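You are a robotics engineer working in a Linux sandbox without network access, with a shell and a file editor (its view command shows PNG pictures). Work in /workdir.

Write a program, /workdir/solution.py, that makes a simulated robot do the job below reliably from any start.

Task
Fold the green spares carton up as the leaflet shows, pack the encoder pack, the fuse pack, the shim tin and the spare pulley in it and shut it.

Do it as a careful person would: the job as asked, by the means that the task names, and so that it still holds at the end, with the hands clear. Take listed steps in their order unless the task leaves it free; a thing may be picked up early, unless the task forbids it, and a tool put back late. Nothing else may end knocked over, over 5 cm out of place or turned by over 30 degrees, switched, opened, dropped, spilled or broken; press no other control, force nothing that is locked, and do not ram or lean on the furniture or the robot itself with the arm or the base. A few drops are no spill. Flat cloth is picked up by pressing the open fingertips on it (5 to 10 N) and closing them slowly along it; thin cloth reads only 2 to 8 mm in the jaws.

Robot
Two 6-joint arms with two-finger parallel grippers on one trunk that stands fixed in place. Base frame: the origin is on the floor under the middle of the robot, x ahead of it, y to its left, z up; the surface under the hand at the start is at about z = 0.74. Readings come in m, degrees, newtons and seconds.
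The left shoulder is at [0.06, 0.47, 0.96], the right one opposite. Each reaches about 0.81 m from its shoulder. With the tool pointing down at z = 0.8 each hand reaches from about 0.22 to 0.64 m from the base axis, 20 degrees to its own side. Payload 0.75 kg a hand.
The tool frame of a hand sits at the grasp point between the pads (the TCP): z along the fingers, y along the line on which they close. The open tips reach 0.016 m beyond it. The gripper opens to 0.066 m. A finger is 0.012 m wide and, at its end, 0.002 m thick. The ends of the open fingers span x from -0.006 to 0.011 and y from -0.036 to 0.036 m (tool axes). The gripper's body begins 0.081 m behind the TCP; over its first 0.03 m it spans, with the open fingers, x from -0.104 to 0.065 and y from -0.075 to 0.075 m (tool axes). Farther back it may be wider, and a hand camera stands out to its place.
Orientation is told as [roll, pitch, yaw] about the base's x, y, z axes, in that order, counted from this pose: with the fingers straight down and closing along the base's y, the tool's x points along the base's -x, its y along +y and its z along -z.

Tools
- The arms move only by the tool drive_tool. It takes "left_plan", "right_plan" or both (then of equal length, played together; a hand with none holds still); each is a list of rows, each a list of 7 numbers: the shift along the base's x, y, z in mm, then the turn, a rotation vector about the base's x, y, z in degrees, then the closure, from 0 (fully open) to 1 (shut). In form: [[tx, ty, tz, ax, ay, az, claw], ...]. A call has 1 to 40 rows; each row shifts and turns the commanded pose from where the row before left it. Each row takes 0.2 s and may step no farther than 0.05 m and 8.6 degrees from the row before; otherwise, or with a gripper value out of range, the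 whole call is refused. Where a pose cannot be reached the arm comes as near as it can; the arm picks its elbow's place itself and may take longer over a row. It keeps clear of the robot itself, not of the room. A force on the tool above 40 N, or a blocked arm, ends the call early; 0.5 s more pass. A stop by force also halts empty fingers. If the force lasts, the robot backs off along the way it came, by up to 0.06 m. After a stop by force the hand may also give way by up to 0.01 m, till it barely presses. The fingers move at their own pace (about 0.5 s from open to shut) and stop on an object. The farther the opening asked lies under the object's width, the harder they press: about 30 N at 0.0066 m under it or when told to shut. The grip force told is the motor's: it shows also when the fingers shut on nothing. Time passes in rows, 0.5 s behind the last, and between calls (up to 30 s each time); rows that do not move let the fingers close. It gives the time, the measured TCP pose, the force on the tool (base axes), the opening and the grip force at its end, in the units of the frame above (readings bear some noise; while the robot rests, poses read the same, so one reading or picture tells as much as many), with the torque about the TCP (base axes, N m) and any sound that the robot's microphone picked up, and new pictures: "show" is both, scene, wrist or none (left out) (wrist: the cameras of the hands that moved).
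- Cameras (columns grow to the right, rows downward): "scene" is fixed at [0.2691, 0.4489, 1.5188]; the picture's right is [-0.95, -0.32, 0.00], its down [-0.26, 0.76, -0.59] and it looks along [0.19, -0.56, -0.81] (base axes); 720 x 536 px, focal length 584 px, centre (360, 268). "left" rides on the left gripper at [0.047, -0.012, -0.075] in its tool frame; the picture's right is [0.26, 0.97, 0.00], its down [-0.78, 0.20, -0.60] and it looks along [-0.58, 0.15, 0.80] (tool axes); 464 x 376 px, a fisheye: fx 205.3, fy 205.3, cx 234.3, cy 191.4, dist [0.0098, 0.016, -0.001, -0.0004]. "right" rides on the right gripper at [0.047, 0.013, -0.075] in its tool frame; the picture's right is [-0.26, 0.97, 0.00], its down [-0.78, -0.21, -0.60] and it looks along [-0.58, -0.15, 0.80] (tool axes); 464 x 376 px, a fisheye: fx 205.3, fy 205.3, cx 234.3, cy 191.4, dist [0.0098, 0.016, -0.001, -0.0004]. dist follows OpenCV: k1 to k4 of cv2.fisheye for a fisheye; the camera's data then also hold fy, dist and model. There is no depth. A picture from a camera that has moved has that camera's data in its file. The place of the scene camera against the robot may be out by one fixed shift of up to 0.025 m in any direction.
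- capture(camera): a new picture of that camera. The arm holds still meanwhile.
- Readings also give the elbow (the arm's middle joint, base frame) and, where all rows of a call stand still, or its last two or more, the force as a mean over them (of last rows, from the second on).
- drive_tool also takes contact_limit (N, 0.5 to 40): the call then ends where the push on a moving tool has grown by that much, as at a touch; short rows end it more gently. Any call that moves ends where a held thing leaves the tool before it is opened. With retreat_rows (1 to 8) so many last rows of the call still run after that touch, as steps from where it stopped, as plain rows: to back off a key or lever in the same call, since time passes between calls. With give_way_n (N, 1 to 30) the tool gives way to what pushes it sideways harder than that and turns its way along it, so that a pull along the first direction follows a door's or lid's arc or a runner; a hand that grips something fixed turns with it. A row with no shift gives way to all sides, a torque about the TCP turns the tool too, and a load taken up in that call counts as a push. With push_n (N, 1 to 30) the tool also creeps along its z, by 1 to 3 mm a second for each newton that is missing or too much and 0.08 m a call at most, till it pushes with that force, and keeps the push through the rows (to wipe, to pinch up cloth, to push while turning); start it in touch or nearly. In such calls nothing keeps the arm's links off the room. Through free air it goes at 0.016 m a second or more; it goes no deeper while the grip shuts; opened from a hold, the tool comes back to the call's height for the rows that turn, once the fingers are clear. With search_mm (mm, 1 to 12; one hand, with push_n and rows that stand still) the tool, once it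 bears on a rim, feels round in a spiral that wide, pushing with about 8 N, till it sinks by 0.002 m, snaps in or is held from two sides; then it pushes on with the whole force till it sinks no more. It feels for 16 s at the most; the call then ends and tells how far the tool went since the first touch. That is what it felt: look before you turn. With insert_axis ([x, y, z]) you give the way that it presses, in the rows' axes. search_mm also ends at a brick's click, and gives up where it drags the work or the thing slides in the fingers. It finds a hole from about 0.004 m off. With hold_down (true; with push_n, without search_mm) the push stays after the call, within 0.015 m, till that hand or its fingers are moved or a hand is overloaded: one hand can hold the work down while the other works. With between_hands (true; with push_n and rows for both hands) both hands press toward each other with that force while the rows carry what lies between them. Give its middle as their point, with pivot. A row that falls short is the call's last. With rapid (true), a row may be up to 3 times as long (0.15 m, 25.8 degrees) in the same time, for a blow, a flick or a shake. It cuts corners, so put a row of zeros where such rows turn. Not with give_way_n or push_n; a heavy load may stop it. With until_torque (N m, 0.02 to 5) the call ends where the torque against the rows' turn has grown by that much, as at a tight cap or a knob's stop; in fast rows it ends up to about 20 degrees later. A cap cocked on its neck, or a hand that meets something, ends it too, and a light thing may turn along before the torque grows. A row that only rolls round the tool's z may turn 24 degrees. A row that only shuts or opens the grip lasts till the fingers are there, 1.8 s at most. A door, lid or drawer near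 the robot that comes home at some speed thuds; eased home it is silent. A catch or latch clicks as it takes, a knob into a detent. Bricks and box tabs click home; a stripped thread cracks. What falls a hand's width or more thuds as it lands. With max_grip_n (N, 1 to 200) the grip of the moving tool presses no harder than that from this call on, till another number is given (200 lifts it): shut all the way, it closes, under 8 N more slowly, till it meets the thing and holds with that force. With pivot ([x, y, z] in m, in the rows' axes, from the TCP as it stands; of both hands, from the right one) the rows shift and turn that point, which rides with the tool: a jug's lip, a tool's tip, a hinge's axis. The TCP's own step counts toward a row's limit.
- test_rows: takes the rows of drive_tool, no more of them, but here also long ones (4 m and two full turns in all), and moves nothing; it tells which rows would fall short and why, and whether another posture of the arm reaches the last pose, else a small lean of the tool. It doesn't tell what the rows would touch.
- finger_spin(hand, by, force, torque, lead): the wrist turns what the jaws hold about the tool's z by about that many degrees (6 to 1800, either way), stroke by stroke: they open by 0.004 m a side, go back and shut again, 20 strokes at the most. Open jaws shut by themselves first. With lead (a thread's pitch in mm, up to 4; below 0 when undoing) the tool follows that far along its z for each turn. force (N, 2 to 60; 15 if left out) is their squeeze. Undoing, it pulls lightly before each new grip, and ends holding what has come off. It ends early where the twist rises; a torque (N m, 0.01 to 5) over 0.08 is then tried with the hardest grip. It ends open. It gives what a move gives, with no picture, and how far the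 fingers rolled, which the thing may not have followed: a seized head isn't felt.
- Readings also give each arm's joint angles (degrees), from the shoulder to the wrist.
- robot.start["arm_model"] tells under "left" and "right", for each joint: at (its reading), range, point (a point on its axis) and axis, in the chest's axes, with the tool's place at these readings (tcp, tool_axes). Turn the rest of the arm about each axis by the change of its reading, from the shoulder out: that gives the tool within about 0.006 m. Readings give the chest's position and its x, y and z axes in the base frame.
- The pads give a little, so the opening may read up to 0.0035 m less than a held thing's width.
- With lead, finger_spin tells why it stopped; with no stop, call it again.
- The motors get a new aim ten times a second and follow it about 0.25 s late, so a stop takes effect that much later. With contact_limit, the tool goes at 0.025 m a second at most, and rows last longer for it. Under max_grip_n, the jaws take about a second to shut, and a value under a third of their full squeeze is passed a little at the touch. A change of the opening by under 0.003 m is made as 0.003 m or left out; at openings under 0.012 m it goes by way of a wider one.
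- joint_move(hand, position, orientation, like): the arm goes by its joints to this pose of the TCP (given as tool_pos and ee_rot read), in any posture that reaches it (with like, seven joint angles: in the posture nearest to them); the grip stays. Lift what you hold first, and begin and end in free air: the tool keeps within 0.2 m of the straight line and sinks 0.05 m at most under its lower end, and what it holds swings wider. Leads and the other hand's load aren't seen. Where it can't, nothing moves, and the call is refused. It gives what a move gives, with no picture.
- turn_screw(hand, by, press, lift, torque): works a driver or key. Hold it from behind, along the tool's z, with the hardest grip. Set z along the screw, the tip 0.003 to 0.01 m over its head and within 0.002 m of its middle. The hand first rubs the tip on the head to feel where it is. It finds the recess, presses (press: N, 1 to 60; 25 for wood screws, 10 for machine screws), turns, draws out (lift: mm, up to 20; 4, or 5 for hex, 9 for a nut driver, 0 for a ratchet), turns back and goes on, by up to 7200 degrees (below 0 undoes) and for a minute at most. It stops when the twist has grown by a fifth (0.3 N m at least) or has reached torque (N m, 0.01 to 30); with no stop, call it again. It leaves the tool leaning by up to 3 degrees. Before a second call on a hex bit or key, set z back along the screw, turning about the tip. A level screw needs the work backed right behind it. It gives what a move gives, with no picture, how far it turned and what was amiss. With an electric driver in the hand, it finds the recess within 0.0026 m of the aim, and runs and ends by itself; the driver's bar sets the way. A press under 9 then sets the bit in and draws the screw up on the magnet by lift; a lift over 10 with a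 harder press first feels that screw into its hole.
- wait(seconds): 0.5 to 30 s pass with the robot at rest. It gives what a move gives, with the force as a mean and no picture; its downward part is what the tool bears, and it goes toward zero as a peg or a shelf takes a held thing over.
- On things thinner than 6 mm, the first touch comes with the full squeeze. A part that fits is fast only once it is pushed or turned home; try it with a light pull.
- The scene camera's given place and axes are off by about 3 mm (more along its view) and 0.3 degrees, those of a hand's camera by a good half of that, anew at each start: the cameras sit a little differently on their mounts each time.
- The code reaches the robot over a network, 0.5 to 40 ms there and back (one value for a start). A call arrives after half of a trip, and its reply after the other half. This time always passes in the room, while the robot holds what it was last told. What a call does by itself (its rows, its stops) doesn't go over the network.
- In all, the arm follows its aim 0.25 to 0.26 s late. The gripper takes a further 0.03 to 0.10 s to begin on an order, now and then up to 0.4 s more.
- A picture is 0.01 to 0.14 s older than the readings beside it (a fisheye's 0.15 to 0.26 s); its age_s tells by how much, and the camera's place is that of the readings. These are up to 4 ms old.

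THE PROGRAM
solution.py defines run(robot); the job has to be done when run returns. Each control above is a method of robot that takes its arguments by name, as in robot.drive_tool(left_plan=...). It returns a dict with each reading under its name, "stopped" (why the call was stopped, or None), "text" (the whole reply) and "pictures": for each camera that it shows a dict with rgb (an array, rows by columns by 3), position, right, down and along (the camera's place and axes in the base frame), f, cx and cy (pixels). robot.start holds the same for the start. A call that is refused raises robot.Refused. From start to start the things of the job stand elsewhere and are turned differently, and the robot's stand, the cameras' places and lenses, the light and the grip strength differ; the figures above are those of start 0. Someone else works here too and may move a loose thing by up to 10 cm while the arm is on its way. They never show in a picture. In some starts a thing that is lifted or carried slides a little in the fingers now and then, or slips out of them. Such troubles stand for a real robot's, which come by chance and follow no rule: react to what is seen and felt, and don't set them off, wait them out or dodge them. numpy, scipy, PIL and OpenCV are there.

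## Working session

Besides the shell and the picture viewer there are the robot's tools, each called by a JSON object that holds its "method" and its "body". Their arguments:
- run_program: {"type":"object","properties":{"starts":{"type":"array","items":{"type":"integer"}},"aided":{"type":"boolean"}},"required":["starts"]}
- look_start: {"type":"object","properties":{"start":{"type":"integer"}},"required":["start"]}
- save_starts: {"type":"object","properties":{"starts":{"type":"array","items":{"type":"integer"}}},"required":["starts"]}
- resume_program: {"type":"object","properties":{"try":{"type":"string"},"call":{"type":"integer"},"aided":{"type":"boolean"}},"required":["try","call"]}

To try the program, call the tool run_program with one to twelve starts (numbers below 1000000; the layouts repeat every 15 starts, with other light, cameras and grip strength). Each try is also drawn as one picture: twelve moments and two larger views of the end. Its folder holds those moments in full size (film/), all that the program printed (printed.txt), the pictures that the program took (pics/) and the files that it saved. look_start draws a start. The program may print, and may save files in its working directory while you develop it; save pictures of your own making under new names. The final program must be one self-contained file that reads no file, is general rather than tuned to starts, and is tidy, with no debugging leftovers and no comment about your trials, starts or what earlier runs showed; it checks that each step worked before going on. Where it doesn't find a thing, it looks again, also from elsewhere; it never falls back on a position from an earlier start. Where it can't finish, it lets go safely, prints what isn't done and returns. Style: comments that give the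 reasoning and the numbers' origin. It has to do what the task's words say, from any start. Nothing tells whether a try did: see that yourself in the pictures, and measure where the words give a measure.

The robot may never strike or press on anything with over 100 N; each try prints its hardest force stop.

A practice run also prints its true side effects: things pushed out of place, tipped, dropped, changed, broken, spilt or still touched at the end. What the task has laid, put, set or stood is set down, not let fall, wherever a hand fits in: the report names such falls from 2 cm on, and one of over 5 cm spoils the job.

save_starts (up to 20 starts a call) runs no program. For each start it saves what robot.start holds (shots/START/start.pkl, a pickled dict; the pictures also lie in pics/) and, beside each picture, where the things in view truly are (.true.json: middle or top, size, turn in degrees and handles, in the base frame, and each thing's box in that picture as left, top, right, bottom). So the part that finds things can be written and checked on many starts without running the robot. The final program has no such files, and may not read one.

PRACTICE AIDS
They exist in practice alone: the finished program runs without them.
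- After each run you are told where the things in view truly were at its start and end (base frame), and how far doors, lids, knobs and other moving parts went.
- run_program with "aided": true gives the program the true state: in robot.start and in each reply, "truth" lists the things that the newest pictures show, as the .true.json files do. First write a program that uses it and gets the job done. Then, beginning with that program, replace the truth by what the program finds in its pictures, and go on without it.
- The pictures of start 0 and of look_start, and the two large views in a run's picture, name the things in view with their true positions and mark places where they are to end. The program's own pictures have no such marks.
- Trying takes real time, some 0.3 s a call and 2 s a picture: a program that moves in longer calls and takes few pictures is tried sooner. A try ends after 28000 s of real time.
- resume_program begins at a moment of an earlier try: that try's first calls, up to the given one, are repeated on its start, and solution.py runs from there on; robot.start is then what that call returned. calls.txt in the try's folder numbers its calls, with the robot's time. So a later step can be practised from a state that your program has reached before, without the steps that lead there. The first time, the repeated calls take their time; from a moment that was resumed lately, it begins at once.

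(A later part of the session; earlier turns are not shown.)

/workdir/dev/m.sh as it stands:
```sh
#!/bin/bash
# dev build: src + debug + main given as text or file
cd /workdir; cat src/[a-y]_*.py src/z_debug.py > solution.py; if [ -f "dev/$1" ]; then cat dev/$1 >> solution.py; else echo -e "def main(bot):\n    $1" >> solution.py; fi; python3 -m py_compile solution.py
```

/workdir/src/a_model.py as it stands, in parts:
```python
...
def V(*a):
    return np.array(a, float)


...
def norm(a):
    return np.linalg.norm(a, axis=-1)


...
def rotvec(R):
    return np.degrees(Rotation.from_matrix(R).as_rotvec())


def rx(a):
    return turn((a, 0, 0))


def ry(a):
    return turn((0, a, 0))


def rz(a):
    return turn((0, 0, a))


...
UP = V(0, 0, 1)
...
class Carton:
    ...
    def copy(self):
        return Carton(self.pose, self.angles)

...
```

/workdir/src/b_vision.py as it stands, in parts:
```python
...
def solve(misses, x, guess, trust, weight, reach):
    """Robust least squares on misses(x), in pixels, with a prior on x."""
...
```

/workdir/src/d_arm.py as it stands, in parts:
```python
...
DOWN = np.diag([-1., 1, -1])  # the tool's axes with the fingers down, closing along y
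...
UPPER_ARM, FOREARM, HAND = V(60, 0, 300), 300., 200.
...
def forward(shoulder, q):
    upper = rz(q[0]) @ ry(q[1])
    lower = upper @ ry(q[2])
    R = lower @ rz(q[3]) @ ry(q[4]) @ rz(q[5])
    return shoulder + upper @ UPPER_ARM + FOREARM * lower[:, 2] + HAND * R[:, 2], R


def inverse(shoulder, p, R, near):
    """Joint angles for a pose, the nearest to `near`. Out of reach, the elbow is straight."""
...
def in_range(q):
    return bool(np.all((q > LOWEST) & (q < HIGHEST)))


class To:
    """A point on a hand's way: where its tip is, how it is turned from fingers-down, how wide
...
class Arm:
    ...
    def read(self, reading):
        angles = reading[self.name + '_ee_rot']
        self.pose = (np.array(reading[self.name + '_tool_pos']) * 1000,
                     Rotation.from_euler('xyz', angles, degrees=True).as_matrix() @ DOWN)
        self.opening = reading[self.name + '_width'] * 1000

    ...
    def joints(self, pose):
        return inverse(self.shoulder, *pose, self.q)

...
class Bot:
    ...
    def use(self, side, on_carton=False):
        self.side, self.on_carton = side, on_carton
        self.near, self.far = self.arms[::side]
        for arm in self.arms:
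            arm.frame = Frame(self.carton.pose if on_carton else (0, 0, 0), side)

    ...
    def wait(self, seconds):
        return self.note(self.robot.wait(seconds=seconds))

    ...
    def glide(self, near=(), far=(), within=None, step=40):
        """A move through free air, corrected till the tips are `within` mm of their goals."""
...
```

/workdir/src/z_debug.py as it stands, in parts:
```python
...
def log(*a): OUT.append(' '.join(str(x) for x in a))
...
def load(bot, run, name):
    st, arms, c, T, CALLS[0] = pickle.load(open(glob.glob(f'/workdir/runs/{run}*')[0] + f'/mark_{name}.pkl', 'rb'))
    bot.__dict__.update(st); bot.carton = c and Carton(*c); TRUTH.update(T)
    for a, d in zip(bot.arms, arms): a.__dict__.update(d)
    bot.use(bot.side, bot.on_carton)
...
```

View /tmp/m.png

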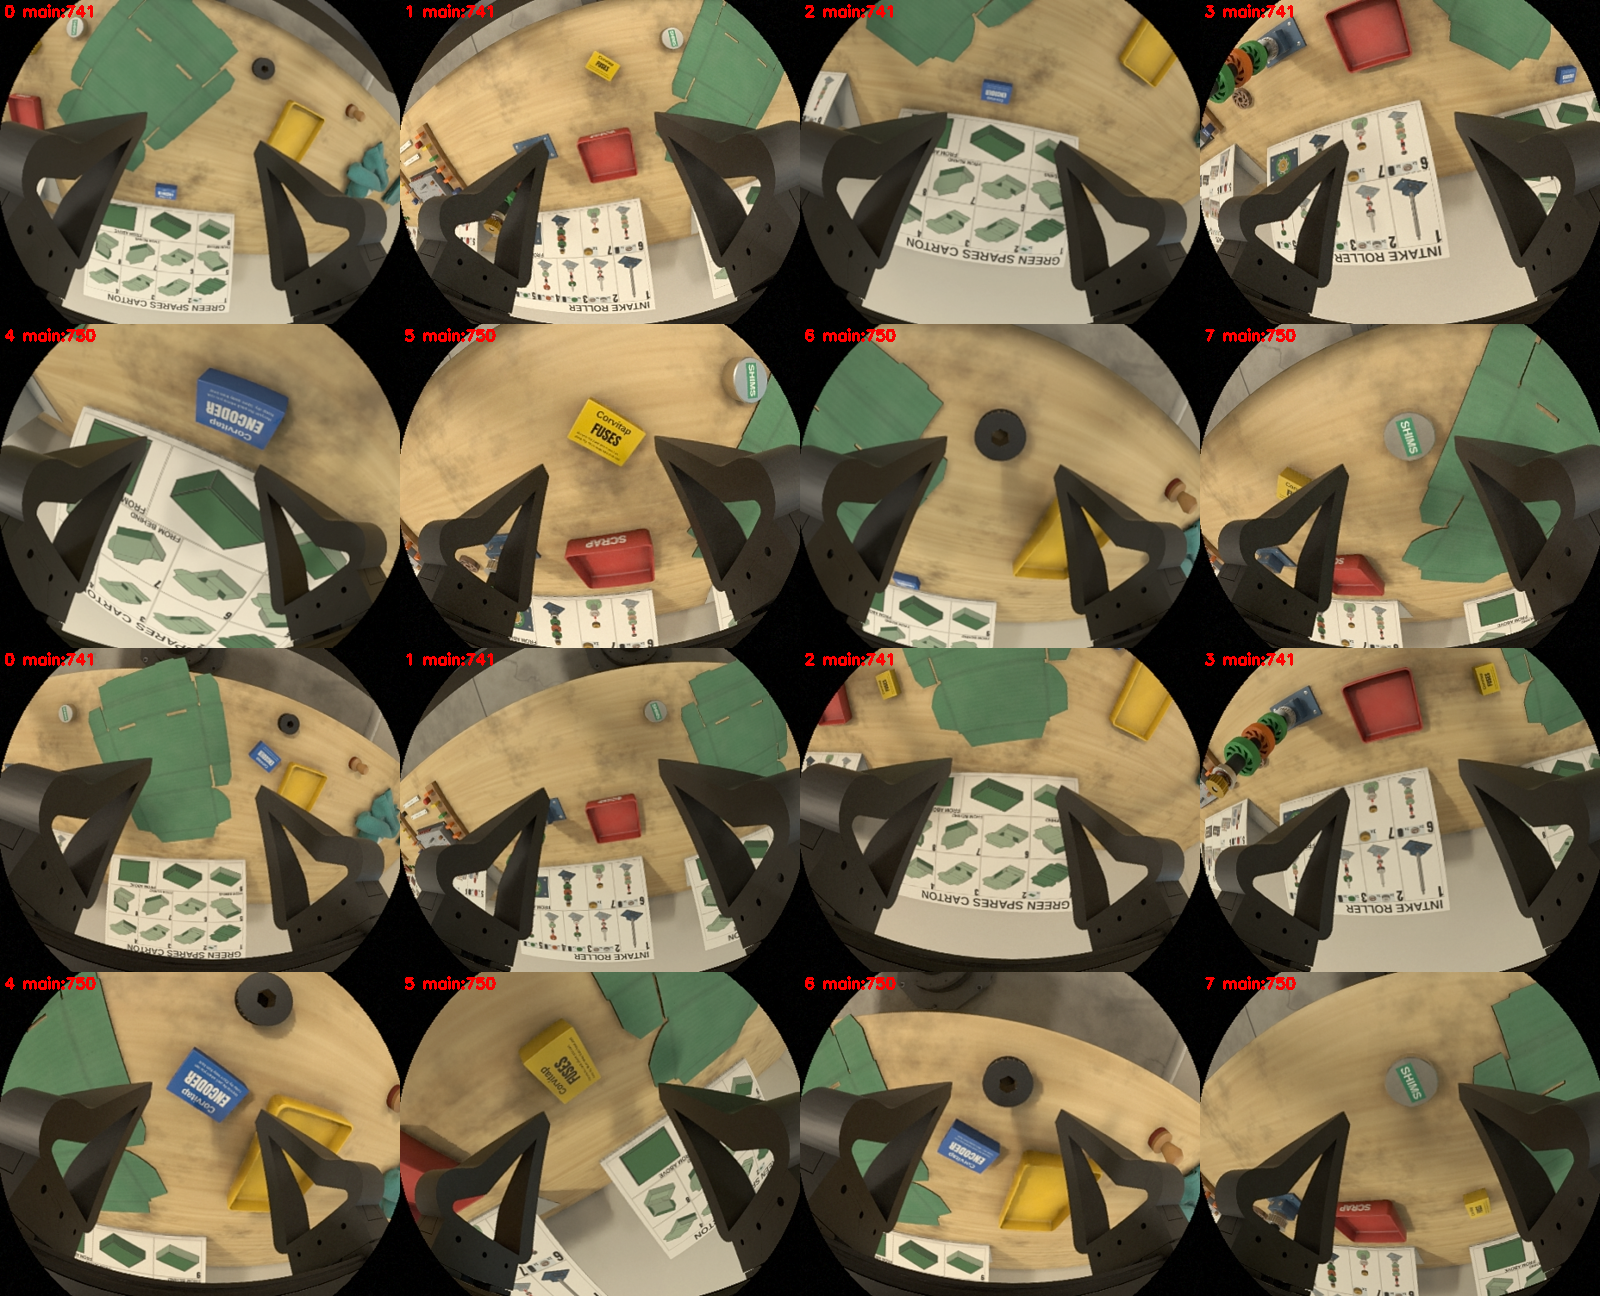

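```bash
cd /workdir; cat > dev/x2.py <<'E'
def main(bot):
    rng=np.random.default_rng(1); D=[]; bot.use(1)
    for arm in bot.arms: arm.tip=V(0,0,0)
    for k in range(22):
        while True:
            p=V(rng.uniform(250,520),rng.uniform(110,250),rng.uniform(70,130)); R=rx(-rng.uniform(0,45))@ry(rng.uniform(-15,10))@rz(rng.uniform(-90,30))
            q=inverse(bot.near.shoulder,p+V(0,0,740),R@DOWN,bot.near.q)
            if in_range(q) and q[2]>25 and q[1]<60: break
        M=np.diag([1,-1,1])
        for j in range(4):
            if j: p=p+rng.normal(0,(6,2,1)[j-1],3)
            b=[a.joints(a.pose) for a in bot.arms]
            bot.glide([To(p,R)],[To(M@p,M@R@M)])
            for a,q0 in zip(bot.arms,b): D.append(dict(h=a.name,aim=a.aim,pose=a.pose,goal=a.goal,sense=a.sense.copy(),q0=q0,q=a.q.copy(),j=j,F=bot.robot.last[a.name+'_force']))
            if j in(0,1) and k%2:
                bot.wait(1.5)
                for a,d in zip(bot.arms,D[-2:]): d['later']=a.joints(a.pose)
    pickle.dump(D,open('D.pkl','wb'))
E
dev/m.sh x2.py
```

```text
(no output)
```

{"method": "run_program", "body": {"starts": [0,2]}}

```text
start 0: the program ran to its end; ended at 170 s after 110 calls; force stops 0; side effects: none; picture: runs/040_start0/film.png
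truly, at the start (base frame, m): green spares carton middle [0.386, 0.016, 0.741], turned -96.0 degrees; encoder pack middle [0.357, 0.216, 0.749], turned 75.0 degrees; green spares carton inside top [0.388, 0.015, 0.743], turned -96.0 degrees; fuse pack middle [0.584, -0.201, 0.749], turned 51.0 degrees; shim tin middle [0.363, -0.15, 0.749], turned -88.0 degrees; spare pulley middle [0.477, 0.218, 0.748], turned 172.0 degrees; green spares carton right side middle [0.375, -0.097, 0.741], turned to 0.0 degrees (shut 90.0, open 0.0); green spares carton right back ear middle [0.457, -0.105, 0.741], turned to 0.0 degrees (shut 90.0, open 0.0); green spares carton right front ear middle [0.29, -0.088, 0.741], turned to -0.0 degrees (shut 90.0, open 0.0); green spares carton back wall middle [0.469, 0.007, 0.741], turned to -0.0 degrees (shut 90.0, open 0.0); green spares carton right lid wing middle [0.539, -0.104, 0.741], turned to 0.0 degrees (shut 90.0, open 0.0); green spares carton front wall middle [0.304, 0.024, 0.741], turned to -0.0 degrees (shut 90.0, open 0.0); green spares carton left front ear middle [0.313, 0.137, 0.741], turned to -0.0 degrees (shut 90.0, open 0.0); green spares carton wall top middle [0.279, 0.027, 0.741], turned to -0.0 degrees (shut 90.0, open 0.0); green spares carton lid middle [0.547, -0.001, 0.741], turned to -0.0 degrees (shut 90.0, open 0.0); green spares carton left side middle [0.398, 0.128, 0.741], turned to 0.0 degrees (shut 90.0, open 0.0)
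truly, at the end (base frame, m): green spares carton middle [0.386, 0.016, 0.741], turned -96.0 degrees; encoder pack middle [0.357, 0.216, 0.749], turned 75.0 degrees; green spares carton inside top [0.388, 0.015, 0.743], turned -96.0 degrees; fuse pack middle [0.584, -0.201, 0.749], turned 51.0 degrees; shim tin middle [0.363, -0.15, 0.749], turned -88.0 degrees; spare pulley middle [0.477, 0.218, 0.748], turned 172.0 degrees; green spares carton right side middle [0.375, -0.097, 0.741], turned to 0.0 degrees (shut 90.0, open 0.0); green spares carton left front ear middle [0.313, 0.137, 0.741], turned to -0.0 degrees (shut 90.0, open 0.0); green spares carton left side middle [0.398, 0.128, 0.741], turned to 0.0 degrees (shut 90.0, open 0.0); green spares carton right front ear middle [0.29, -0.088, 0.741], turned to -0.0 degrees (shut 90.0, open 0.0); green spares carton front wall middle [0.304, 0.024, 0.741], turned to -0.0 degrees (shut 90.0, open 0.0); green spares carton wall top middle [0.279, 0.027, 0.741], turned to -0.0 degrees (shut 90.0, open 0.0); green spares carton right back ear middle [0.457, -0.105, 0.741], turned to 0.0 degrees (shut 90.0, open 0.0); green spares carton inner wall middle [0.255, 0.029, 0.741], turned to 0.0 degrees (shut 90.0, open 0.0); green spares carton left back ear middle [0.48, 0.119, 0.741], turned to 0.0 degrees (shut 90.0, open 0.0); green spares carton back wall middle [0.469, 0.007, 0.741], turned to -0.0 degrees (shut 90.0, open 0.0)
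truly, parts that move: green spares carton right side turns from 90 (shut) to 0 (open) degrees: 0 at the start, 0 to 0 on the way, 0 at the end; green spares carton right back ear turns from 90 (shut) to 0 (open) degrees: 0 at the start, 0 to 0 on the way, 0 at the end; green spares carton right front ear turns from 90 (shut) to 0 (open) degrees: -0 at the start, -0 to -0 on the way, -0 at the end; green spares carton back wall turns from 90 (shut) to 0 (open) degrees: -0 at the start, -0 to -0 on the way, -0 at the end; green spares carton right lid wing turns from 90 (shut) to 0 (open) degrees: 0 at the start, 0 to 0 on the way, 0 at the end; green spares carton front wall turns from 90 (shut) to 0 (open) degrees: -0 at the start, -0 to -0 on the way, -0 at the end; green spares carton left front ear turns from 90 (shut) to 0 (open) degrees: -0 at the start, -0 to -0 on the way, -0 at the end; green spares carton wall top turns from 90 (shut) to 0 (open) degrees: -0 at the start, -0 to -0 on the way, -0 at the end

start 2: the program ran to its end; ended at 171 s after 110 calls; force stops 0; side effects: none; picture: runs/040_start2/film.png
truly, at the start (base frame, m): green spares carton middle [0.37, -0.052, 0.741], turned -86.0 degrees; encoder pack middle [0.397, 0.135, 0.749], turned 176.0 degrees; green spares carton inside top [0.372, -0.052, 0.743], turned -86.0 degrees; fuse pack middle [0.46, -0.243, 0.749], turned -32.0 degrees; shim tin middle [0.376, -0.342, 0.749], turned 111.0 degrees; spare pulley middle [0.28, 0.263, 0.748], turned -37.0 degrees; green spares carton right side middle [0.377, -0.165, 0.741], turned to 0.0 degrees (shut 90.0, open 0.0); scrap tray middle [0.505, -0.37, 0.754], turned -90.0 degrees; roller bearing middle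 [0.455, -0.53, 0.937], turned -90.0 degrees; green spares carton right back ear middle [0.46, -0.159, 0.741], turned to 0.0 degrees (shut 90.0, open 0.0); roller spacer middle [0.455, -0.53, 0.92], turned -90.0 degrees; green wheel middle [0.455, -0.53, 0.901], turned -90.0 degrees; roller spacer middle [0.455, -0.53, 0.882], turned -90.0 degrees; green spares carton right front ear middle [0.292, -0.17, 0.741], turned to -0.0 degrees (shut 90.0, open 0.0); orange wheel middle [0.455, -0.53, 0.863], turned -90.0 degrees; green spares carton left side middle [0.362, 0.061, 0.741], turned to 0.0 degrees (shut 90.0, open 0.0)
truly, at the end (base frame, m): green spares carton middle [0.37, -0.052, 0.741], turned -86.0 degrees; encoder pack middle [0.397, 0.135, 0.749], turned 176.0 degrees; green spares carton inside top [0.372, -0.052, 0.743], turned -86.0 degrees; fuse pack middle [0.46, -0.243, 0.749], turned -32.0 degrees; shim tin middle [0.376, -0.342, 0.749], turned 111.0 degrees; spare pulley middle [0.28, 0.263, 0.748], turned -37.0 degrees; green spares carton left side middle [0.362, 0.061, 0.741], turned to 0.0 degrees (shut 90.0, open 0.0); green spares carton right side middle [0.377, -0.165, 0.741], turned to 0.0 degrees (shut 90.0, open 0.0); green spares carton front wall middle [0.287, -0.057, 0.741], turned to -0.0 degrees (shut 90.0, open 0.0); green spares carton right front ear middle [0.292, -0.17, 0.741], turned to -0.0 degrees (shut 90.0, open 0.0); green spares carton left front ear middle [0.277, 0.056, 0.741], turned to -0.0 degrees (shut 90.0, open 0.0); green spares carton wall top middle [0.262, -0.059, 0.741], turned to -0.0 degrees (shut 90.0, open 0.0); green spares carton left back ear middle [0.445, 0.066, 0.741], turned to 0.0 degrees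 (shut 90.0, open 0.0); green spares carton inner wall middle [0.238, -0.06, 0.741], turned to 0.0 degrees (shut 90.0, open 0.0); green spares carton back wall middle [0.453, -0.046, 0.741], turned to -0.0 degrees (shut 90.0, open 0.0); green spares carton right back ear middle [0.46, -0.159, 0.741], turned to 0.0 degrees (shut 90.0, open 0.0)
truly, parts that move: green spares carton right side turns from 90 (shut) to 0 (open) degrees: 0 at the start, 0 to 0 on the way, 0 at the end; green spares carton right back ear turns from 90 (shut) to 0 (open) degrees: 0 at the start, 0 to 0 on the way, 0 at the end; green spares carton right front ear turns from 90 (shut) to 0 (open) degrees: -0 at the start, -0 to -0 on the way, -0 at the end; green spares carton left side turns from 90 (shut) to 0 (open) degrees: 0 at the start, 0 to 0 on the way, 0 at the end; green spares carton right lid wing turns from 90 (shut) to 0 (open) degrees: 0 at the start, 0 to 0 on the way, 0 at the end; green spares carton left back ear turns from 90 (shut) to 0 (open) degrees: 0 at the start, 0 to 0 on the way, 0 at the end; green spares carton back wall turns from 90 (shut) to 0 (open) degrees: -0 at the start, -0 to -0 on the way, -0 at the end; green spares carton front wall turns from 90 (shut) to 0 (open) degrees: -0 at the start, -0 to -0 on the way, -0 at the end
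```

```bash
cd /workdir; grep -h END runs/040*/out.txt; cat > dev/t10.py <<'E'
import pickle,numpy as np,glob
exec(open('src/a_model.py').read()+open('src/b_vision.py').read()+open('src/d_arm.py').read())
np.set_printoptions(precision=2,suppress=True,linewidth=200)
def J6(sh,q):
    p,R=forward(sh,q); return np.stack([np.r_[forward(sh,q+d)[0]-p,rotvec(forward(sh,q+d)[1]@R.T)] for d in np.eye(6)*.01],1)/.01
for f in sorted(glob.glob('runs/040*/D.pkl')):
  for h,s in(('left',1),('right',-1)):
    D=[d for d in pickle.load(open(f,'rb')) if d['h']==h]; sh=V(60,470*s,960)
    print(f[5:15],h,'err by j',[round(float(np.median([norm(d['pose'][0]-d['goal'][0]) for d in D if d['j']==j])),1) for j in range(4)],'creep',np.std([d['later']-d['q'] for d in D if 'later' in d],0))
    for model in('joint','cart','both','grav'):
        A=[];y=[];jj=[]
        for d in D:
            q=d['q']; sh_=inverse(sh,*d['aim'],q)-q; Ji=np.linalg.inv(J6(sh,q)); dq=q-d['q0']
            for j in range(6):
                if abs(dq[j])>(.25,.25,.25,.5,.25,.5)[j] and abs(d['sense'][j])==1 and d['sense'][j]*dq[j]>0:
                    e=np.eye(6)[j]; p,R=forward(sh,q); a=rz(q[0])[:,0]; com=p-110*R[:,2]-sh; up=rz(q[0])@ry(q[1])@UPPER_ARM
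                    lev=[0,com@a/400,(com-up)@a/300,np.cross(R[:,2],UP)@(rz(q[0])@ry(q[1]+q[2]))[:,2],np.cross(R[:,2],UP)@(rz(q[0])@ry(q[1]+q[2])@rz(q[3]))[:,1],0][j]
                    A.append(np.r_[e*d['sense'][j],e*(model!='cart'),-Ji[j]*(model!='joint'),e*lev*(model=='grav'),e*abs(lev)*d['sense'][j]*(model=='grav')]); y.append(sh_[j]); jj.append(j)
        A=np.array(A);y=np.array(y);jj=np.array(jj); x=np.linalg.solve(A.T@A+np.diag(np.r_[[.001]*6,[.02]*6,[1e-4]*3,[.02]*3,[.02]*12]),A.T@y); r=y-A@x
        print('  ',model,'rms',np.array([r[jj==j].std() for j in range(6)]),*(['\n     slack',x[:6],'sag',x[6:12],'off',x[12:18],'\n     grav',x[18:24],'loadfric',x[24:]] if model=='grav' else []))
E
python3 dev/t10.py
```

```text
END t=170 calls=110 pics=0 real=100 cpu=1 from 14:27:45
END t=171 calls=110 pics=0 real=101 cpu=1 from 14:27:45
040_start0 left err by j [4.4, 2.1, 1.5, 1.2] creep [0.02 0.04 0.09 0.07 0.05 0.08]
   joint rms [0.33 0.49 0.54 1.68 0.75 1.68]
   cart rms [0.32 0.44 0.5  0.88 0.69 1.02]
   both rms [0.33 0.37 0.49 0.73 0.78 0.92]
   grav rms [0.34 0.35 0.49 0.7  0.77 0.89] 
     slack [0.17 0.36 0.61 0.3  0.12 0.08] sag [ 0.19 -0.8   0.03 -1.14  0.27  0.41] off [ 3.62 -4.79 14.33 -2.49  0.12  0.45] 
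     grav [ 0.   -0.6  -1.17  1.26  1.45  0.  ] loadfric [ 0.    0.34 -0.25 -0.22  0.59  0.  ]
040_start0 right err by j [4.7, 2.4, 1.7, 1.3] creep [0.01 0.04 0.07 0.06 0.06 0.07]
   joint rms [0.35 0.7  0.64 1.55 0.82 1.47]
   cart rms [0.32 0.57 0.57 0.8  0.77 0.87]
   both rms [0.38 0.45 0.48 0.61 0.83 0.78]
   grav rms [0.35 0.39 0.48 0.59 0.81 0.75] 
     slack [ 0.12 -0.16  0.78  0.41  0.09  0.05] sag [-0.67  0.07 -1.57  0.97  0.05 -0.23] off [ 5.93  1.08 14.08  2.08 -0.08 -0.87] 
     grav [ 0.   -1.28  0.95 -0.21  1.43  0.  ] loadfric [ 0.    0.87 -0.42 -1.07  0.53  0.  ]
040_start2 left err by j [3.9, 2.1, 1.5, 1.4] creep [0.01 0.04 0.08 0.05 0.06 0.07]
   joint rms [0.33 0.51 0.44 1.48 0.66 1.49]
   cart rms [0.32 0.44 0.43 0.93 0.6  1.05]
   both rms [0.34 0.36 0.41 0.85 0.66 0.94]
   grav rms [0.35 0.29 0.4  0.83 0.64 0.9 ] 
     slack [0.1  0.06 0.75 0.28 0.16 0.2 ] sag [-0.01 -0.38 -0.83 -0.52 -0.09  0.49] off [ 4.49 -5.4  14.27 -2.22 -0.53  0.04] 
     grav [ 0.   -0.93 -0.3   1.95  1.44  0.  ] loadfric [ 0.    0.69 -0.32 -0.22  0.17  0.  ]
040_start2 right err by j [3.8, 1.8, 1.3, 1.1] creep [0.02 0.05 0.07 0.07 0.07 0.09]
   joint rms [0.35 0.37 0.39 1.19 0.58 1.43]
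   cart rms [0.34 0.32 0.36 0.8  0.57 0.88]
   both rms [0.34 0.3  0.36 0.7  0.64 0.76]
   grav rms [0.34 0.26 0.36 0.69 0.64 0.75] 
     slack [ 0.14 -0.19  0.56  0.09  0.36 -0.03] sag [-0.26 -0.26 -0.13  1.2   0.11 -0.49] off [ 4.32  2.55 10.36  1.95  0.04 -0.72] 
     grav [ 0.   -0.69 -0.71 -0.04  0.64  0.  ] loadfric [ 0.    0.89 -0.13  0.42 -0.79  0.  ]
```

```bash
cd /workdir; cat > dev/t11.py <<'E'
import pickle,numpy as np,glob
exec(open('src/a_model.py').read()+open('src/b_vision.py').read()+open('src/d_arm.py').read())
np.set_printoptions(precision=1,suppress=True,linewidth=200)
D=[d for d in pickle.load(open('runs/040_start2/D.pkl','rb')) if d['h']=='left']; sh=V(60,470,960)
for d in D[:44]:
    q=d['q']; print(d['j'],'q',q.round().astype(int),'dq',(q-d['q0']).round(2).tolist() if d['j'] else '','s',d['sense'].round().astype(int),'short',(inverse(sh,*d['aim'],q)-q).round(2).tolist(),'xyz',d['pose'][0]-d['aim'][0],rotvec(d['pose'][1]@d['aim'][1].T))
E
python3 dev/t11.py | sed 's/, / /g; s/  */ /g' | awk 'NR%4==1 || NR<17'
```

```text
0 q [-16 21 128 -79 39 87] dq s [ 1 1 1 -1 1 1] short [-0.49 0.58 0.51 -0.8 -1.0 1.08] xyz [ 3.2 -0. 6.4] [-0.8 -0. 0.1]
1 q [-16 19 129 -79 39 89] dq [-0.1 -1.24 1.03 -0.27 -0.78 1.35] s [-1 -1 1 -1 -1 1] short [-0.8 -0.8 0.43 -0.92 -1.73 0.85] xyz [-1.2 1.3 -1.9] [-0.8 1.5 -0.2]
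2 q [-17 19 129 -79 38 88] dq [-0.14 -0.01 -0.06 -0.08 -0.51 -0.36] s [-1 -1 -1 1 -1 -1] short [-0.65 -0.45 -0.58 -0.25 -1.37 0.48] xyz [-5.9 2.4 -3.4] [-0.7 1.8 0.1]
3 q [-17 19 129 -79 39 88] dq [0.01 -0.05 -0.1 0.26 0.48 -0.02] s [-1 0 -1 1 1 -1] short [-0.62 0.09 -0.4 -0.55 -1.23 0.6] xyz [-3.7 2.1 0.3] [-0.6 1.1 -0.1]
0 q [-48 24 103 0 39 -48] dq s [-1 1 -1 1 1 -1] short [0.2 1.23 -1.81 -0.16 0.85 0.34] xyz [-5.1 3.9 1.6] [-0.2 -0.2 0. ]
1 q [-47 23 104 0 41 -47] dq [1.57 -0.97 0.63 -0.08 1.97 0.74] s [ 1 -1 1 1 1 1] short [0.18 -0.4 -0.85 -0.02 0.8 0.32] xyz [-3.5 1.7 -6.9] [0.3 0.4 0.1]
2 q [-48 23 104 0 41 -49] dq [-1.13 -0.06 0.07 0.4 0.35 -1.34] s [-1 -1 1 1 1 -1] short [0.14 -0.47 -1.0 -0.04 0.29 0.11] xyz [-5.1 4.1 -8.5] [ 0.9 0.8 -0.1]
3 q [-48 23 104 0 41 -49] dq [-0.01 -0.09 0.01 -0.13 -0.5 0.03] s [-1 -1 0 1 -1 -1] short [0.2 -0.52 -1.12 0.12 0.33 0.01] xyz [-6.2 4.1 -9.5] [ 0.9 0.9 -0.1]
0 q [-35 8 127 -43 44 83] dq s [ 1 -1 1 -1 1 1] short [-0.36 -0.77 0.77 -0.32 -1.74 0.35] xyz [-1.1 0.4 -1. ] [ 0.3 1.6 -0.4]
1 q [-38 8 128 -43 42 82] dq [-2.1 -0.02 0.69 -0.19 -2.4 -1.35] s [-1 -1 1 1 -1 -1] short [-0.72 -0.39 0.64 0.39 -2.02 -0.43] xyz [-0.6 0.5 1.4] [-0.3 1.5 -0.3]
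2 q [-38 9 127 -43 42 82] dq [-0.33 0.75 -0.46 -0.07 -0.51 -0.04] s [-1 1 -1 1 -1 -1] short [-0.91 0.59 -0.26 0.34 -2.18 -0.81] xyz [-3.6 4.2 3.5] [-0.3 1.4 -0.6]
3 q [-38 9 127 -43 41 81] dq [-0.55 -0.0 0.06 0.31 -0.64 -1.09] s [-1 -1 0 1 -1 -1] short [-0.64 -0.64 0.25 0.2 -1.76 -0.09] xyz [-2.5 2.5 -2.2] [ 0.3 1.9 -0.1]
0 q [-22 23 119 -59 40 21] dq s [ 1 1 -1 -1 -1 -1] short [0.02 0.73 -1.07 0.81 -0.25 -0.6] xyz [-5.2 0.3 2.1] [-0.5 0.3 -0. ]
1 q [-22 22 120 -59 41 21] dq [0.52 -0.62 1.2 0.24 0.85 0.84] s [ 1 -1 1 0 1 1] short [0.26 -0.4 -0.21 0.44 0.27 0.46] xyz [-2.1 -1. -3.3] [0.1 0.7 0.6]
2 q [-22 23 119 -59 42 21] dq [0.17 0.33 -0.86 0.3 0.41 -0.24] s [ 1 1 -1 1 1 -1] short [0.04 0.98 -1.21 0.88 0.23 -0.15] xyz [-4.1 0.7 2.9] [-0.3 0.2 0.6]
3 q [-22 23 119 -59 42 21] dq [-0.21 0.2 -0.1 -0.28 -0.05 0.04] s [-1 1 -1 -1 1 -1] short [-0.21 0.93 -1.28 0.7 0.23 -0.32] xyz [-3.7 2.7 2.1] [-0.2 0.1 0.6]
0 q [-41 -2 147 -85 22 99] dq s [-1 -1 1 -1 -1 1] short [-0.96 0.45 0.12 -3.65 -1.65 3.39] xyz [-1.6 1.8 2.1] [-0.3 1.2 -0.3]
0 q [-16 23 111 -56 52 85] dq s [ 1 1 -1 1 1 -1] short [-0.4 0.32 -1.4 0.64 -0.98 -0.88] xyz [-8.6 2.6 -1.7] [-0.6 1.3 -0.4]
0 q [-49 17 121 -11 30 37] dq s [-1 1 1 1 -1 -1] short [-1.12 0.63 0.46 2.61 -1.26 -3.22] xyz [3. 0.5 5.8] [-0.8 0.8 -0.2]
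0 q [-44 22 99 -2 45 38] dq s [ 1 1 -1 1 1 1] short [-0.82 0.69 -0.93 2.24 -0.57 -2.31] xyz [-3.7 5.4 0.4] [-0.4 1.5 -0.3]
0 q [-26 29 97 -23 42 65] dq s [ 1 1 -1 -1 0 1] short [-0.5 0.31 -0.49 0.88 -1.36 -0.77] xyz [-4.9 3.6 -0. ] [-0.2 1.5 -0.1]
0 q [-27 12 121 -31 27 27] dq s [-1 -1 1 -1 -1 -1] short [-0.77 -0.38 -0.01 2.03 -1.24 -2.45] xyz [-2. 2.2 -2.9] [-0.4 1.3 -0.5]
0 q [-44 23 97 -7 58 27] dq s [-1 1 -1 1 1 1] short [-0.32 0.72 -0.73 1.54 -0.69 -0.84] xyz [-5.3 2.1 2.5] [-0.5 1.4 0.2]
```

```bash
cd /workdir; sed -i 's/rotvec(forward(sh,q+d)\[1\]@R.T)/rotvec(R.T@forward(sh,q+d)[1])/' dev/t10.py; python3 dev/t10.py
```

```text
040_start0 left err by j [4.4, 2.1, 1.5, 1.2] creep [0.02 0.04 0.09 0.07 0.05 0.08]
   joint rms [0.33 0.49 0.54 1.68 0.75 1.68]
   cart rms [0.24 0.35 0.3  0.55 0.25 0.76]
   both rms [0.22 0.24 0.32 0.51 0.25 0.67]
   grav rms [0.21 0.22 0.29 0.49 0.25 0.66] 
     slack [ 0.16  0.41 -0.02  0.03  0.14  0.06] sag [ 0.08 -0.48  0.87  0.04  0.17  0.06] off [ 1.17 -0.46  8.44  1.06 -0.79 -0.06] 
     grav [ 0.   -0.49 -1.62  0.93  0.19  0.  ] loadfric [0.   0.27 0.51 0.47 0.26 0.  ]
040_start0 right err by j [4.7, 2.4, 1.7, 1.3] creep [0.01 0.04 0.07 0.06 0.06 0.07]
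   joint rms [0.35 0.7  0.64 1.55 0.82 1.47]
   cart rms [0.21 0.44 0.31 0.38 0.29 0.51]
   both rms [0.21 0.36 0.29 0.31 0.28 0.4 ]
   grav rms [0.21 0.24 0.29 0.3  0.28 0.4 ] 
     slack [ 0.09 -0.18  0.25  0.04  0.14  0.11] sag [-0.15  0.52 -0.45 -0.06  0.12 -0.05] off [ 2.5   0.77  9.88 -0.87 -0.97  0.05] 
     grav [ 0.   -1.31 -0.27  0.48  0.15  0.  ] loadfric [0.   0.87 0.18 0.07 0.32 0.  ]
040_start2 left err by j [3.9, 2.1, 1.5, 1.4] creep [0.01 0.04 0.08 0.05 0.06 0.07]
   joint rms [0.33 0.51 0.44 1.48 0.66 1.49]
   cart rms [0.23 0.32 0.29 0.68 0.26 0.71]
   both rms [0.21 0.25 0.3  0.63 0.28 0.63]
   grav rms [0.2  0.18 0.29 0.61 0.27 0.63] 
     slack [ 0.09  0.04  0.24 -0.02  0.18  0.15] sag [ 0.02 -0.21  0.27  0.07  0.02  0.05] off [ 0.7  -0.5   8.57  0.9  -0.9  -0.05] 
     grav [ 0.   -0.84 -0.8   1.26  0.24  0.  ] loadfric [ 0.    0.67  0.3   0.52 -0.04  0.  ]
040_start2 right err by j [3.8, 1.8, 1.3, 1.1] creep [0.02 0.05 0.07 0.07 0.07 0.09]
   joint rms [0.35 0.37 0.39 1.19 0.58 1.43]
   cart rms [0.22 0.31 0.32 0.49 0.28 0.58]
   both rms [0.2  0.28 0.33 0.46 0.25 0.52]
   grav rms [0.2  0.23 0.32 0.45 0.24 0.51] 
     slack [ 0.11 -0.35  0.24 -0.01  0.29  0.06] sag [-0.16 -0.06  0.29  0.17  0.12 -0.19] off [ 3.1  -0.21  6.92 -0.64 -0.93  0.19] 
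     grav [ 0.   -0.68 -0.97 -0.04  0.16  0.  ] loadfric [ 0.    1.06  0.26  0.52 -0.35  0.  ]
```

```bash
cd /workdir; cat > dev/t12.py <<'E'
import pickle,numpy as np,glob
exec(open('src/a_model.py').read()+open('src/b_vision.py').read()+open('src/d_arm.py').read())
np.set_printoptions(precision=2,suppress=True,linewidth=220)
def J6(sh,q):
    p,R=forward(sh,q); return np.stack([np.r_[forward(sh,q+d)[0]-p,rotvec(R.T@forward(sh,q+d)[1])] for d in np.eye(6)*.01],1)/.01
for f in sorted(glob.glob('runs/040*/D.pkl')):
  for h,s in(('left',1),('right',-1)):
    D=[d for d in pickle.load(open(f,'rb')) if d['h']==h]; sh=V(60,470*s,960); print(f[5:15],h)
    for model in('base','toolpos','toolpos+worldrot','drift'):
        A=[];y=[];jj=[];kk=[]
        for k,d in enumerate(D):
            q=d['q']; sh_=inverse(sh,*d['aim'],q)-q; Ji=np.linalg.inv(J6(sh,q)); dq=q-d['q0']; p,R=forward(sh,q)
            for j in range(6):
                if abs(dq[j])>(.25,.25,.25,.5,.25,.5)[j] and abs(d['sense'][j])==1 and d['sense'][j]*dq[j]>0:
                    e=np.eye(6)[j]
                    A.append(np.r_[e*d['sense'][j],e,-Ji[j],-Ji[j,:3]@R*('toolpos' in model),-Ji[j,3:]@R.T*('worldrot' in model),-Ji[j]*(k/88-.5)*(model=='drift')]); y.append(sh_[j]); jj.append(j); kk.append(k)
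        A=np.array(A);y=np.array(y);jj=np.array(jj);kk=np.array(kk); x=np.linalg.solve(A.T@A+np.diag(np.r_[[.001]*6,[.3]*6,[1e-4]*3,[.02]*3,[1e-4]*3,[.02]*3,[1e-4]*3,[.02]*3]),A.T@y); r=y-A@x
        print('  ',model,'rms',np.array([r[jj==j].std() for j in range(6)]),*((x[:6],x[6:12],x[12:24]) if model=='toolpos' else ()))
    if h=='left' and '2' in f[-8:]: print([(int(k),round(float(a),2)) for k,a in zip(kk[jj==0],r[jj==0])][:36])
E
python3 dev/t12.py
```

```text
040_start0 left
   base rms [0.22 0.24 0.32 0.51 0.25 0.67]
   toolpos rms [0.21 0.24 0.32 0.5  0.25 0.66] [0.16 0.66 0.41 0.12 0.18 0.05] [ 0.11 -0.97 -0.36 -0.13  0.2   0.01] [ 1.37  0.08  8.33  1.08 -0.73 -0.13  0.16 -0.52  0.03  0.    0.    0.  ]
   toolpos+worldrot rms [0.21 0.26 0.32 0.47 0.26 0.62]
   drift rms [0.22 0.23 0.31 0.49 0.23 0.66]
040_start0 right
   base rms [0.21 0.36 0.29 0.31 0.28 0.4 ]
   toolpos rms [0.22 0.35 0.27 0.32 0.28 0.4 ] [0.08 0.6  0.4  0.07 0.2  0.11] [-0.23 -0.7  -0.59 -0.05  0.09 -0.01] [ 2.5   0.31 10.92 -0.79 -0.93  0.1   0.51 -0.81  0.95  0.    0.    0.  ]
   toolpos+worldrot rms [0.22 0.36 0.28 0.26 0.28 0.39]
   drift rms [0.21 0.34 0.28 0.31 0.26 0.39]
040_start2 left
   base rms [0.21 0.25 0.3  0.63 0.28 0.63]
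   toolpos rms [0.21 0.25 0.3  0.62 0.28 0.63] [0.1  0.65 0.49 0.09 0.17 0.14] [ 0.08 -0.97 -0.41 -0.14  0.13  0.01] [ 1.41 -0.6   7.19  0.94 -0.85 -0.11  0.22 -0.67 -1.52  0.    0.    0.  ]
   toolpos+worldrot rms [0.21 0.27 0.29 0.61 0.28 0.62]
   drift rms [0.2  0.24 0.29 0.62 0.27 0.63]
[(0, -0.1), (4, 0.26), (5, 0.06), (6, 0.2), (8, 0.2), (9, 0.04), (10, -0.15), (11, 0.12), (12, 0.06), (13, 0.31), (16, 0.02), (17, 0.13), (18, 0.17), (20, -0.05), (21, -0.09), (24, -0.37), (25, -0.21), (28, -0.37), (32, -0.09), (36, -0.21), (37, -0.05), (40, 0.29), (41, 0.31), (42, 0.23), (44, 0.24), (48, 0.09), (49, -0.08), (50, 0.09), (52, -0.56), (53, -0.41), (56, 0.01), (60, -0.18), (61, 0.02), (64, -0.0), (65, 0.16), (66, 0.34)]
040_start2 right
   base rms [0.2  0.28 0.33 0.46 0.25 0.52]
   toolpos rms [0.19 0.26 0.32 0.46 0.26 0.51] [0.12 0.59 0.46 0.1  0.22 0.05] [-0.06 -0.68 -0.41  0.26  0.15 -0.02] [ 3.23 -0.24  6.46 -0.76 -0.9   0.34  0.16  1.47 -0.37  0.    0.    0.  ]
   toolpos+worldrot rms [0.19 0.25 0.31 0.45 0.25 0.51]
   drift rms [0.18 0.25 0.29 0.36 0.24 0.44]
```

```bash
cd /workdir; cat > dev/t13.py <<'E'
import pickle,numpy as np,glob
exec(open('src/a_model.py').read()+open('src/b_vision.py').read()+open('src/d_arm.py').read())
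np.set_printoptions(precision=2,suppress=True,linewidth=220)
E=[]
for f in glob.glob('runs/03[3-8]*/log.pkl'):
    for e in pickle.load(open(f,'rb')):
        r=e['read']; h='left'; q=np.array(r[h+'_joint angles'])[[0,1,3,4,5,6]]*[-1,1,1,-1,1,-1]; p,R=forward(V(60,470,960),q)
        Rr=Rotation.from_euler('xyz',r[h+'_ee_rot'],degrees=True).as_matrix()@DOWN; E.append(np.r_[np.array(r[h+'_tool_pos'])*1000-p,rotvec(R.T@Rr)])
E=np.array(E); print('pose - fk(joints): mean',E.mean(0),'sd',E.std(0))
def J6(sh,q):
    p,R=forward(sh,q); return np.stack([np.r_[forward(sh,q+d)[0]-p,rotvec(R.T@forward(sh,q+d)[1])] for d in np.eye(6)*.01],1)/.01
for f in sorted(glob.glob('runs/040*/D.pkl')):
  for h,s in(('left',1),('right',-1)):
    D=[d for d in pickle.load(open(f,'rb')) if d['h']==h]; sh=V(60,470*s,960); A=[];y=[]
    for d in D:
        if (abs(d['q']-d['q0'])>.3)[[0,1,2,4]].all() and (abs(d['sense'])==1)[[0,1,2,4]].all():
            J=J6(sh,d['q']); y.append(np.r_[d['pose'][0]-d['aim'][0],rotvec(d['aim'][1].T@d['pose'][1])]); A.append(np.c_[-J*d['sense'],-J,np.eye(6)])
    A=np.array(A);y=np.array(y); w=V(1,1,1,3,3,3); B=(A*w[:,None]).reshape(-1,18); x=np.linalg.solve(B.T@B+np.diag(np.r_[[.01]*6,[4]*6,[.01]*6]),B.T@(y*w).ravel()); print(len(y),(y-A@x).std(0),x)
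E
python3 dev/t13.py
```

```text
pose - fk(joints): mean [-0.23  0.28  0.57 -0.   -0.04 -0.05] sd [0.29 0.28 0.33 0.04 0.05 0.05]
33 [1.1  1.55 1.36 0.21 0.23 0.19] [ 0.16  0.69  0.47  0.18  0.25  0.17 -0.14 -1.73  0.44  0.12 -0.21 -0.   -2.02  1.34  9.52  0.82 -0.75  0.3 ]
33 [1.24 1.19 1.76 0.25 0.28 0.21] [ 0.09  0.64  0.37  0.11  0.18  0.14  0.1  -1.9   0.53 -0.1  -0.25  0.   -1.94 -1.47 12.4  -0.75 -1.01 -0.24]
34 [1.49 1.15 1.36 0.2  0.23 0.19] [ 0.1   0.66  0.46  0.03  0.13  0.1  -0.13 -1.6   0.27 -0.1  -0.02 -0.   -2.51  0.83  9.63  0.92 -0.82  0.09]
30 [1.01 1.41 1.19 0.17 0.22 0.18] [ 0.12  0.55  0.44  0.13  0.21  0.11  0.06 -1.21  0.1  -0.06 -0.27  0.    0.95 -1.18  7.96 -0.37 -0.99 -0.04]
```

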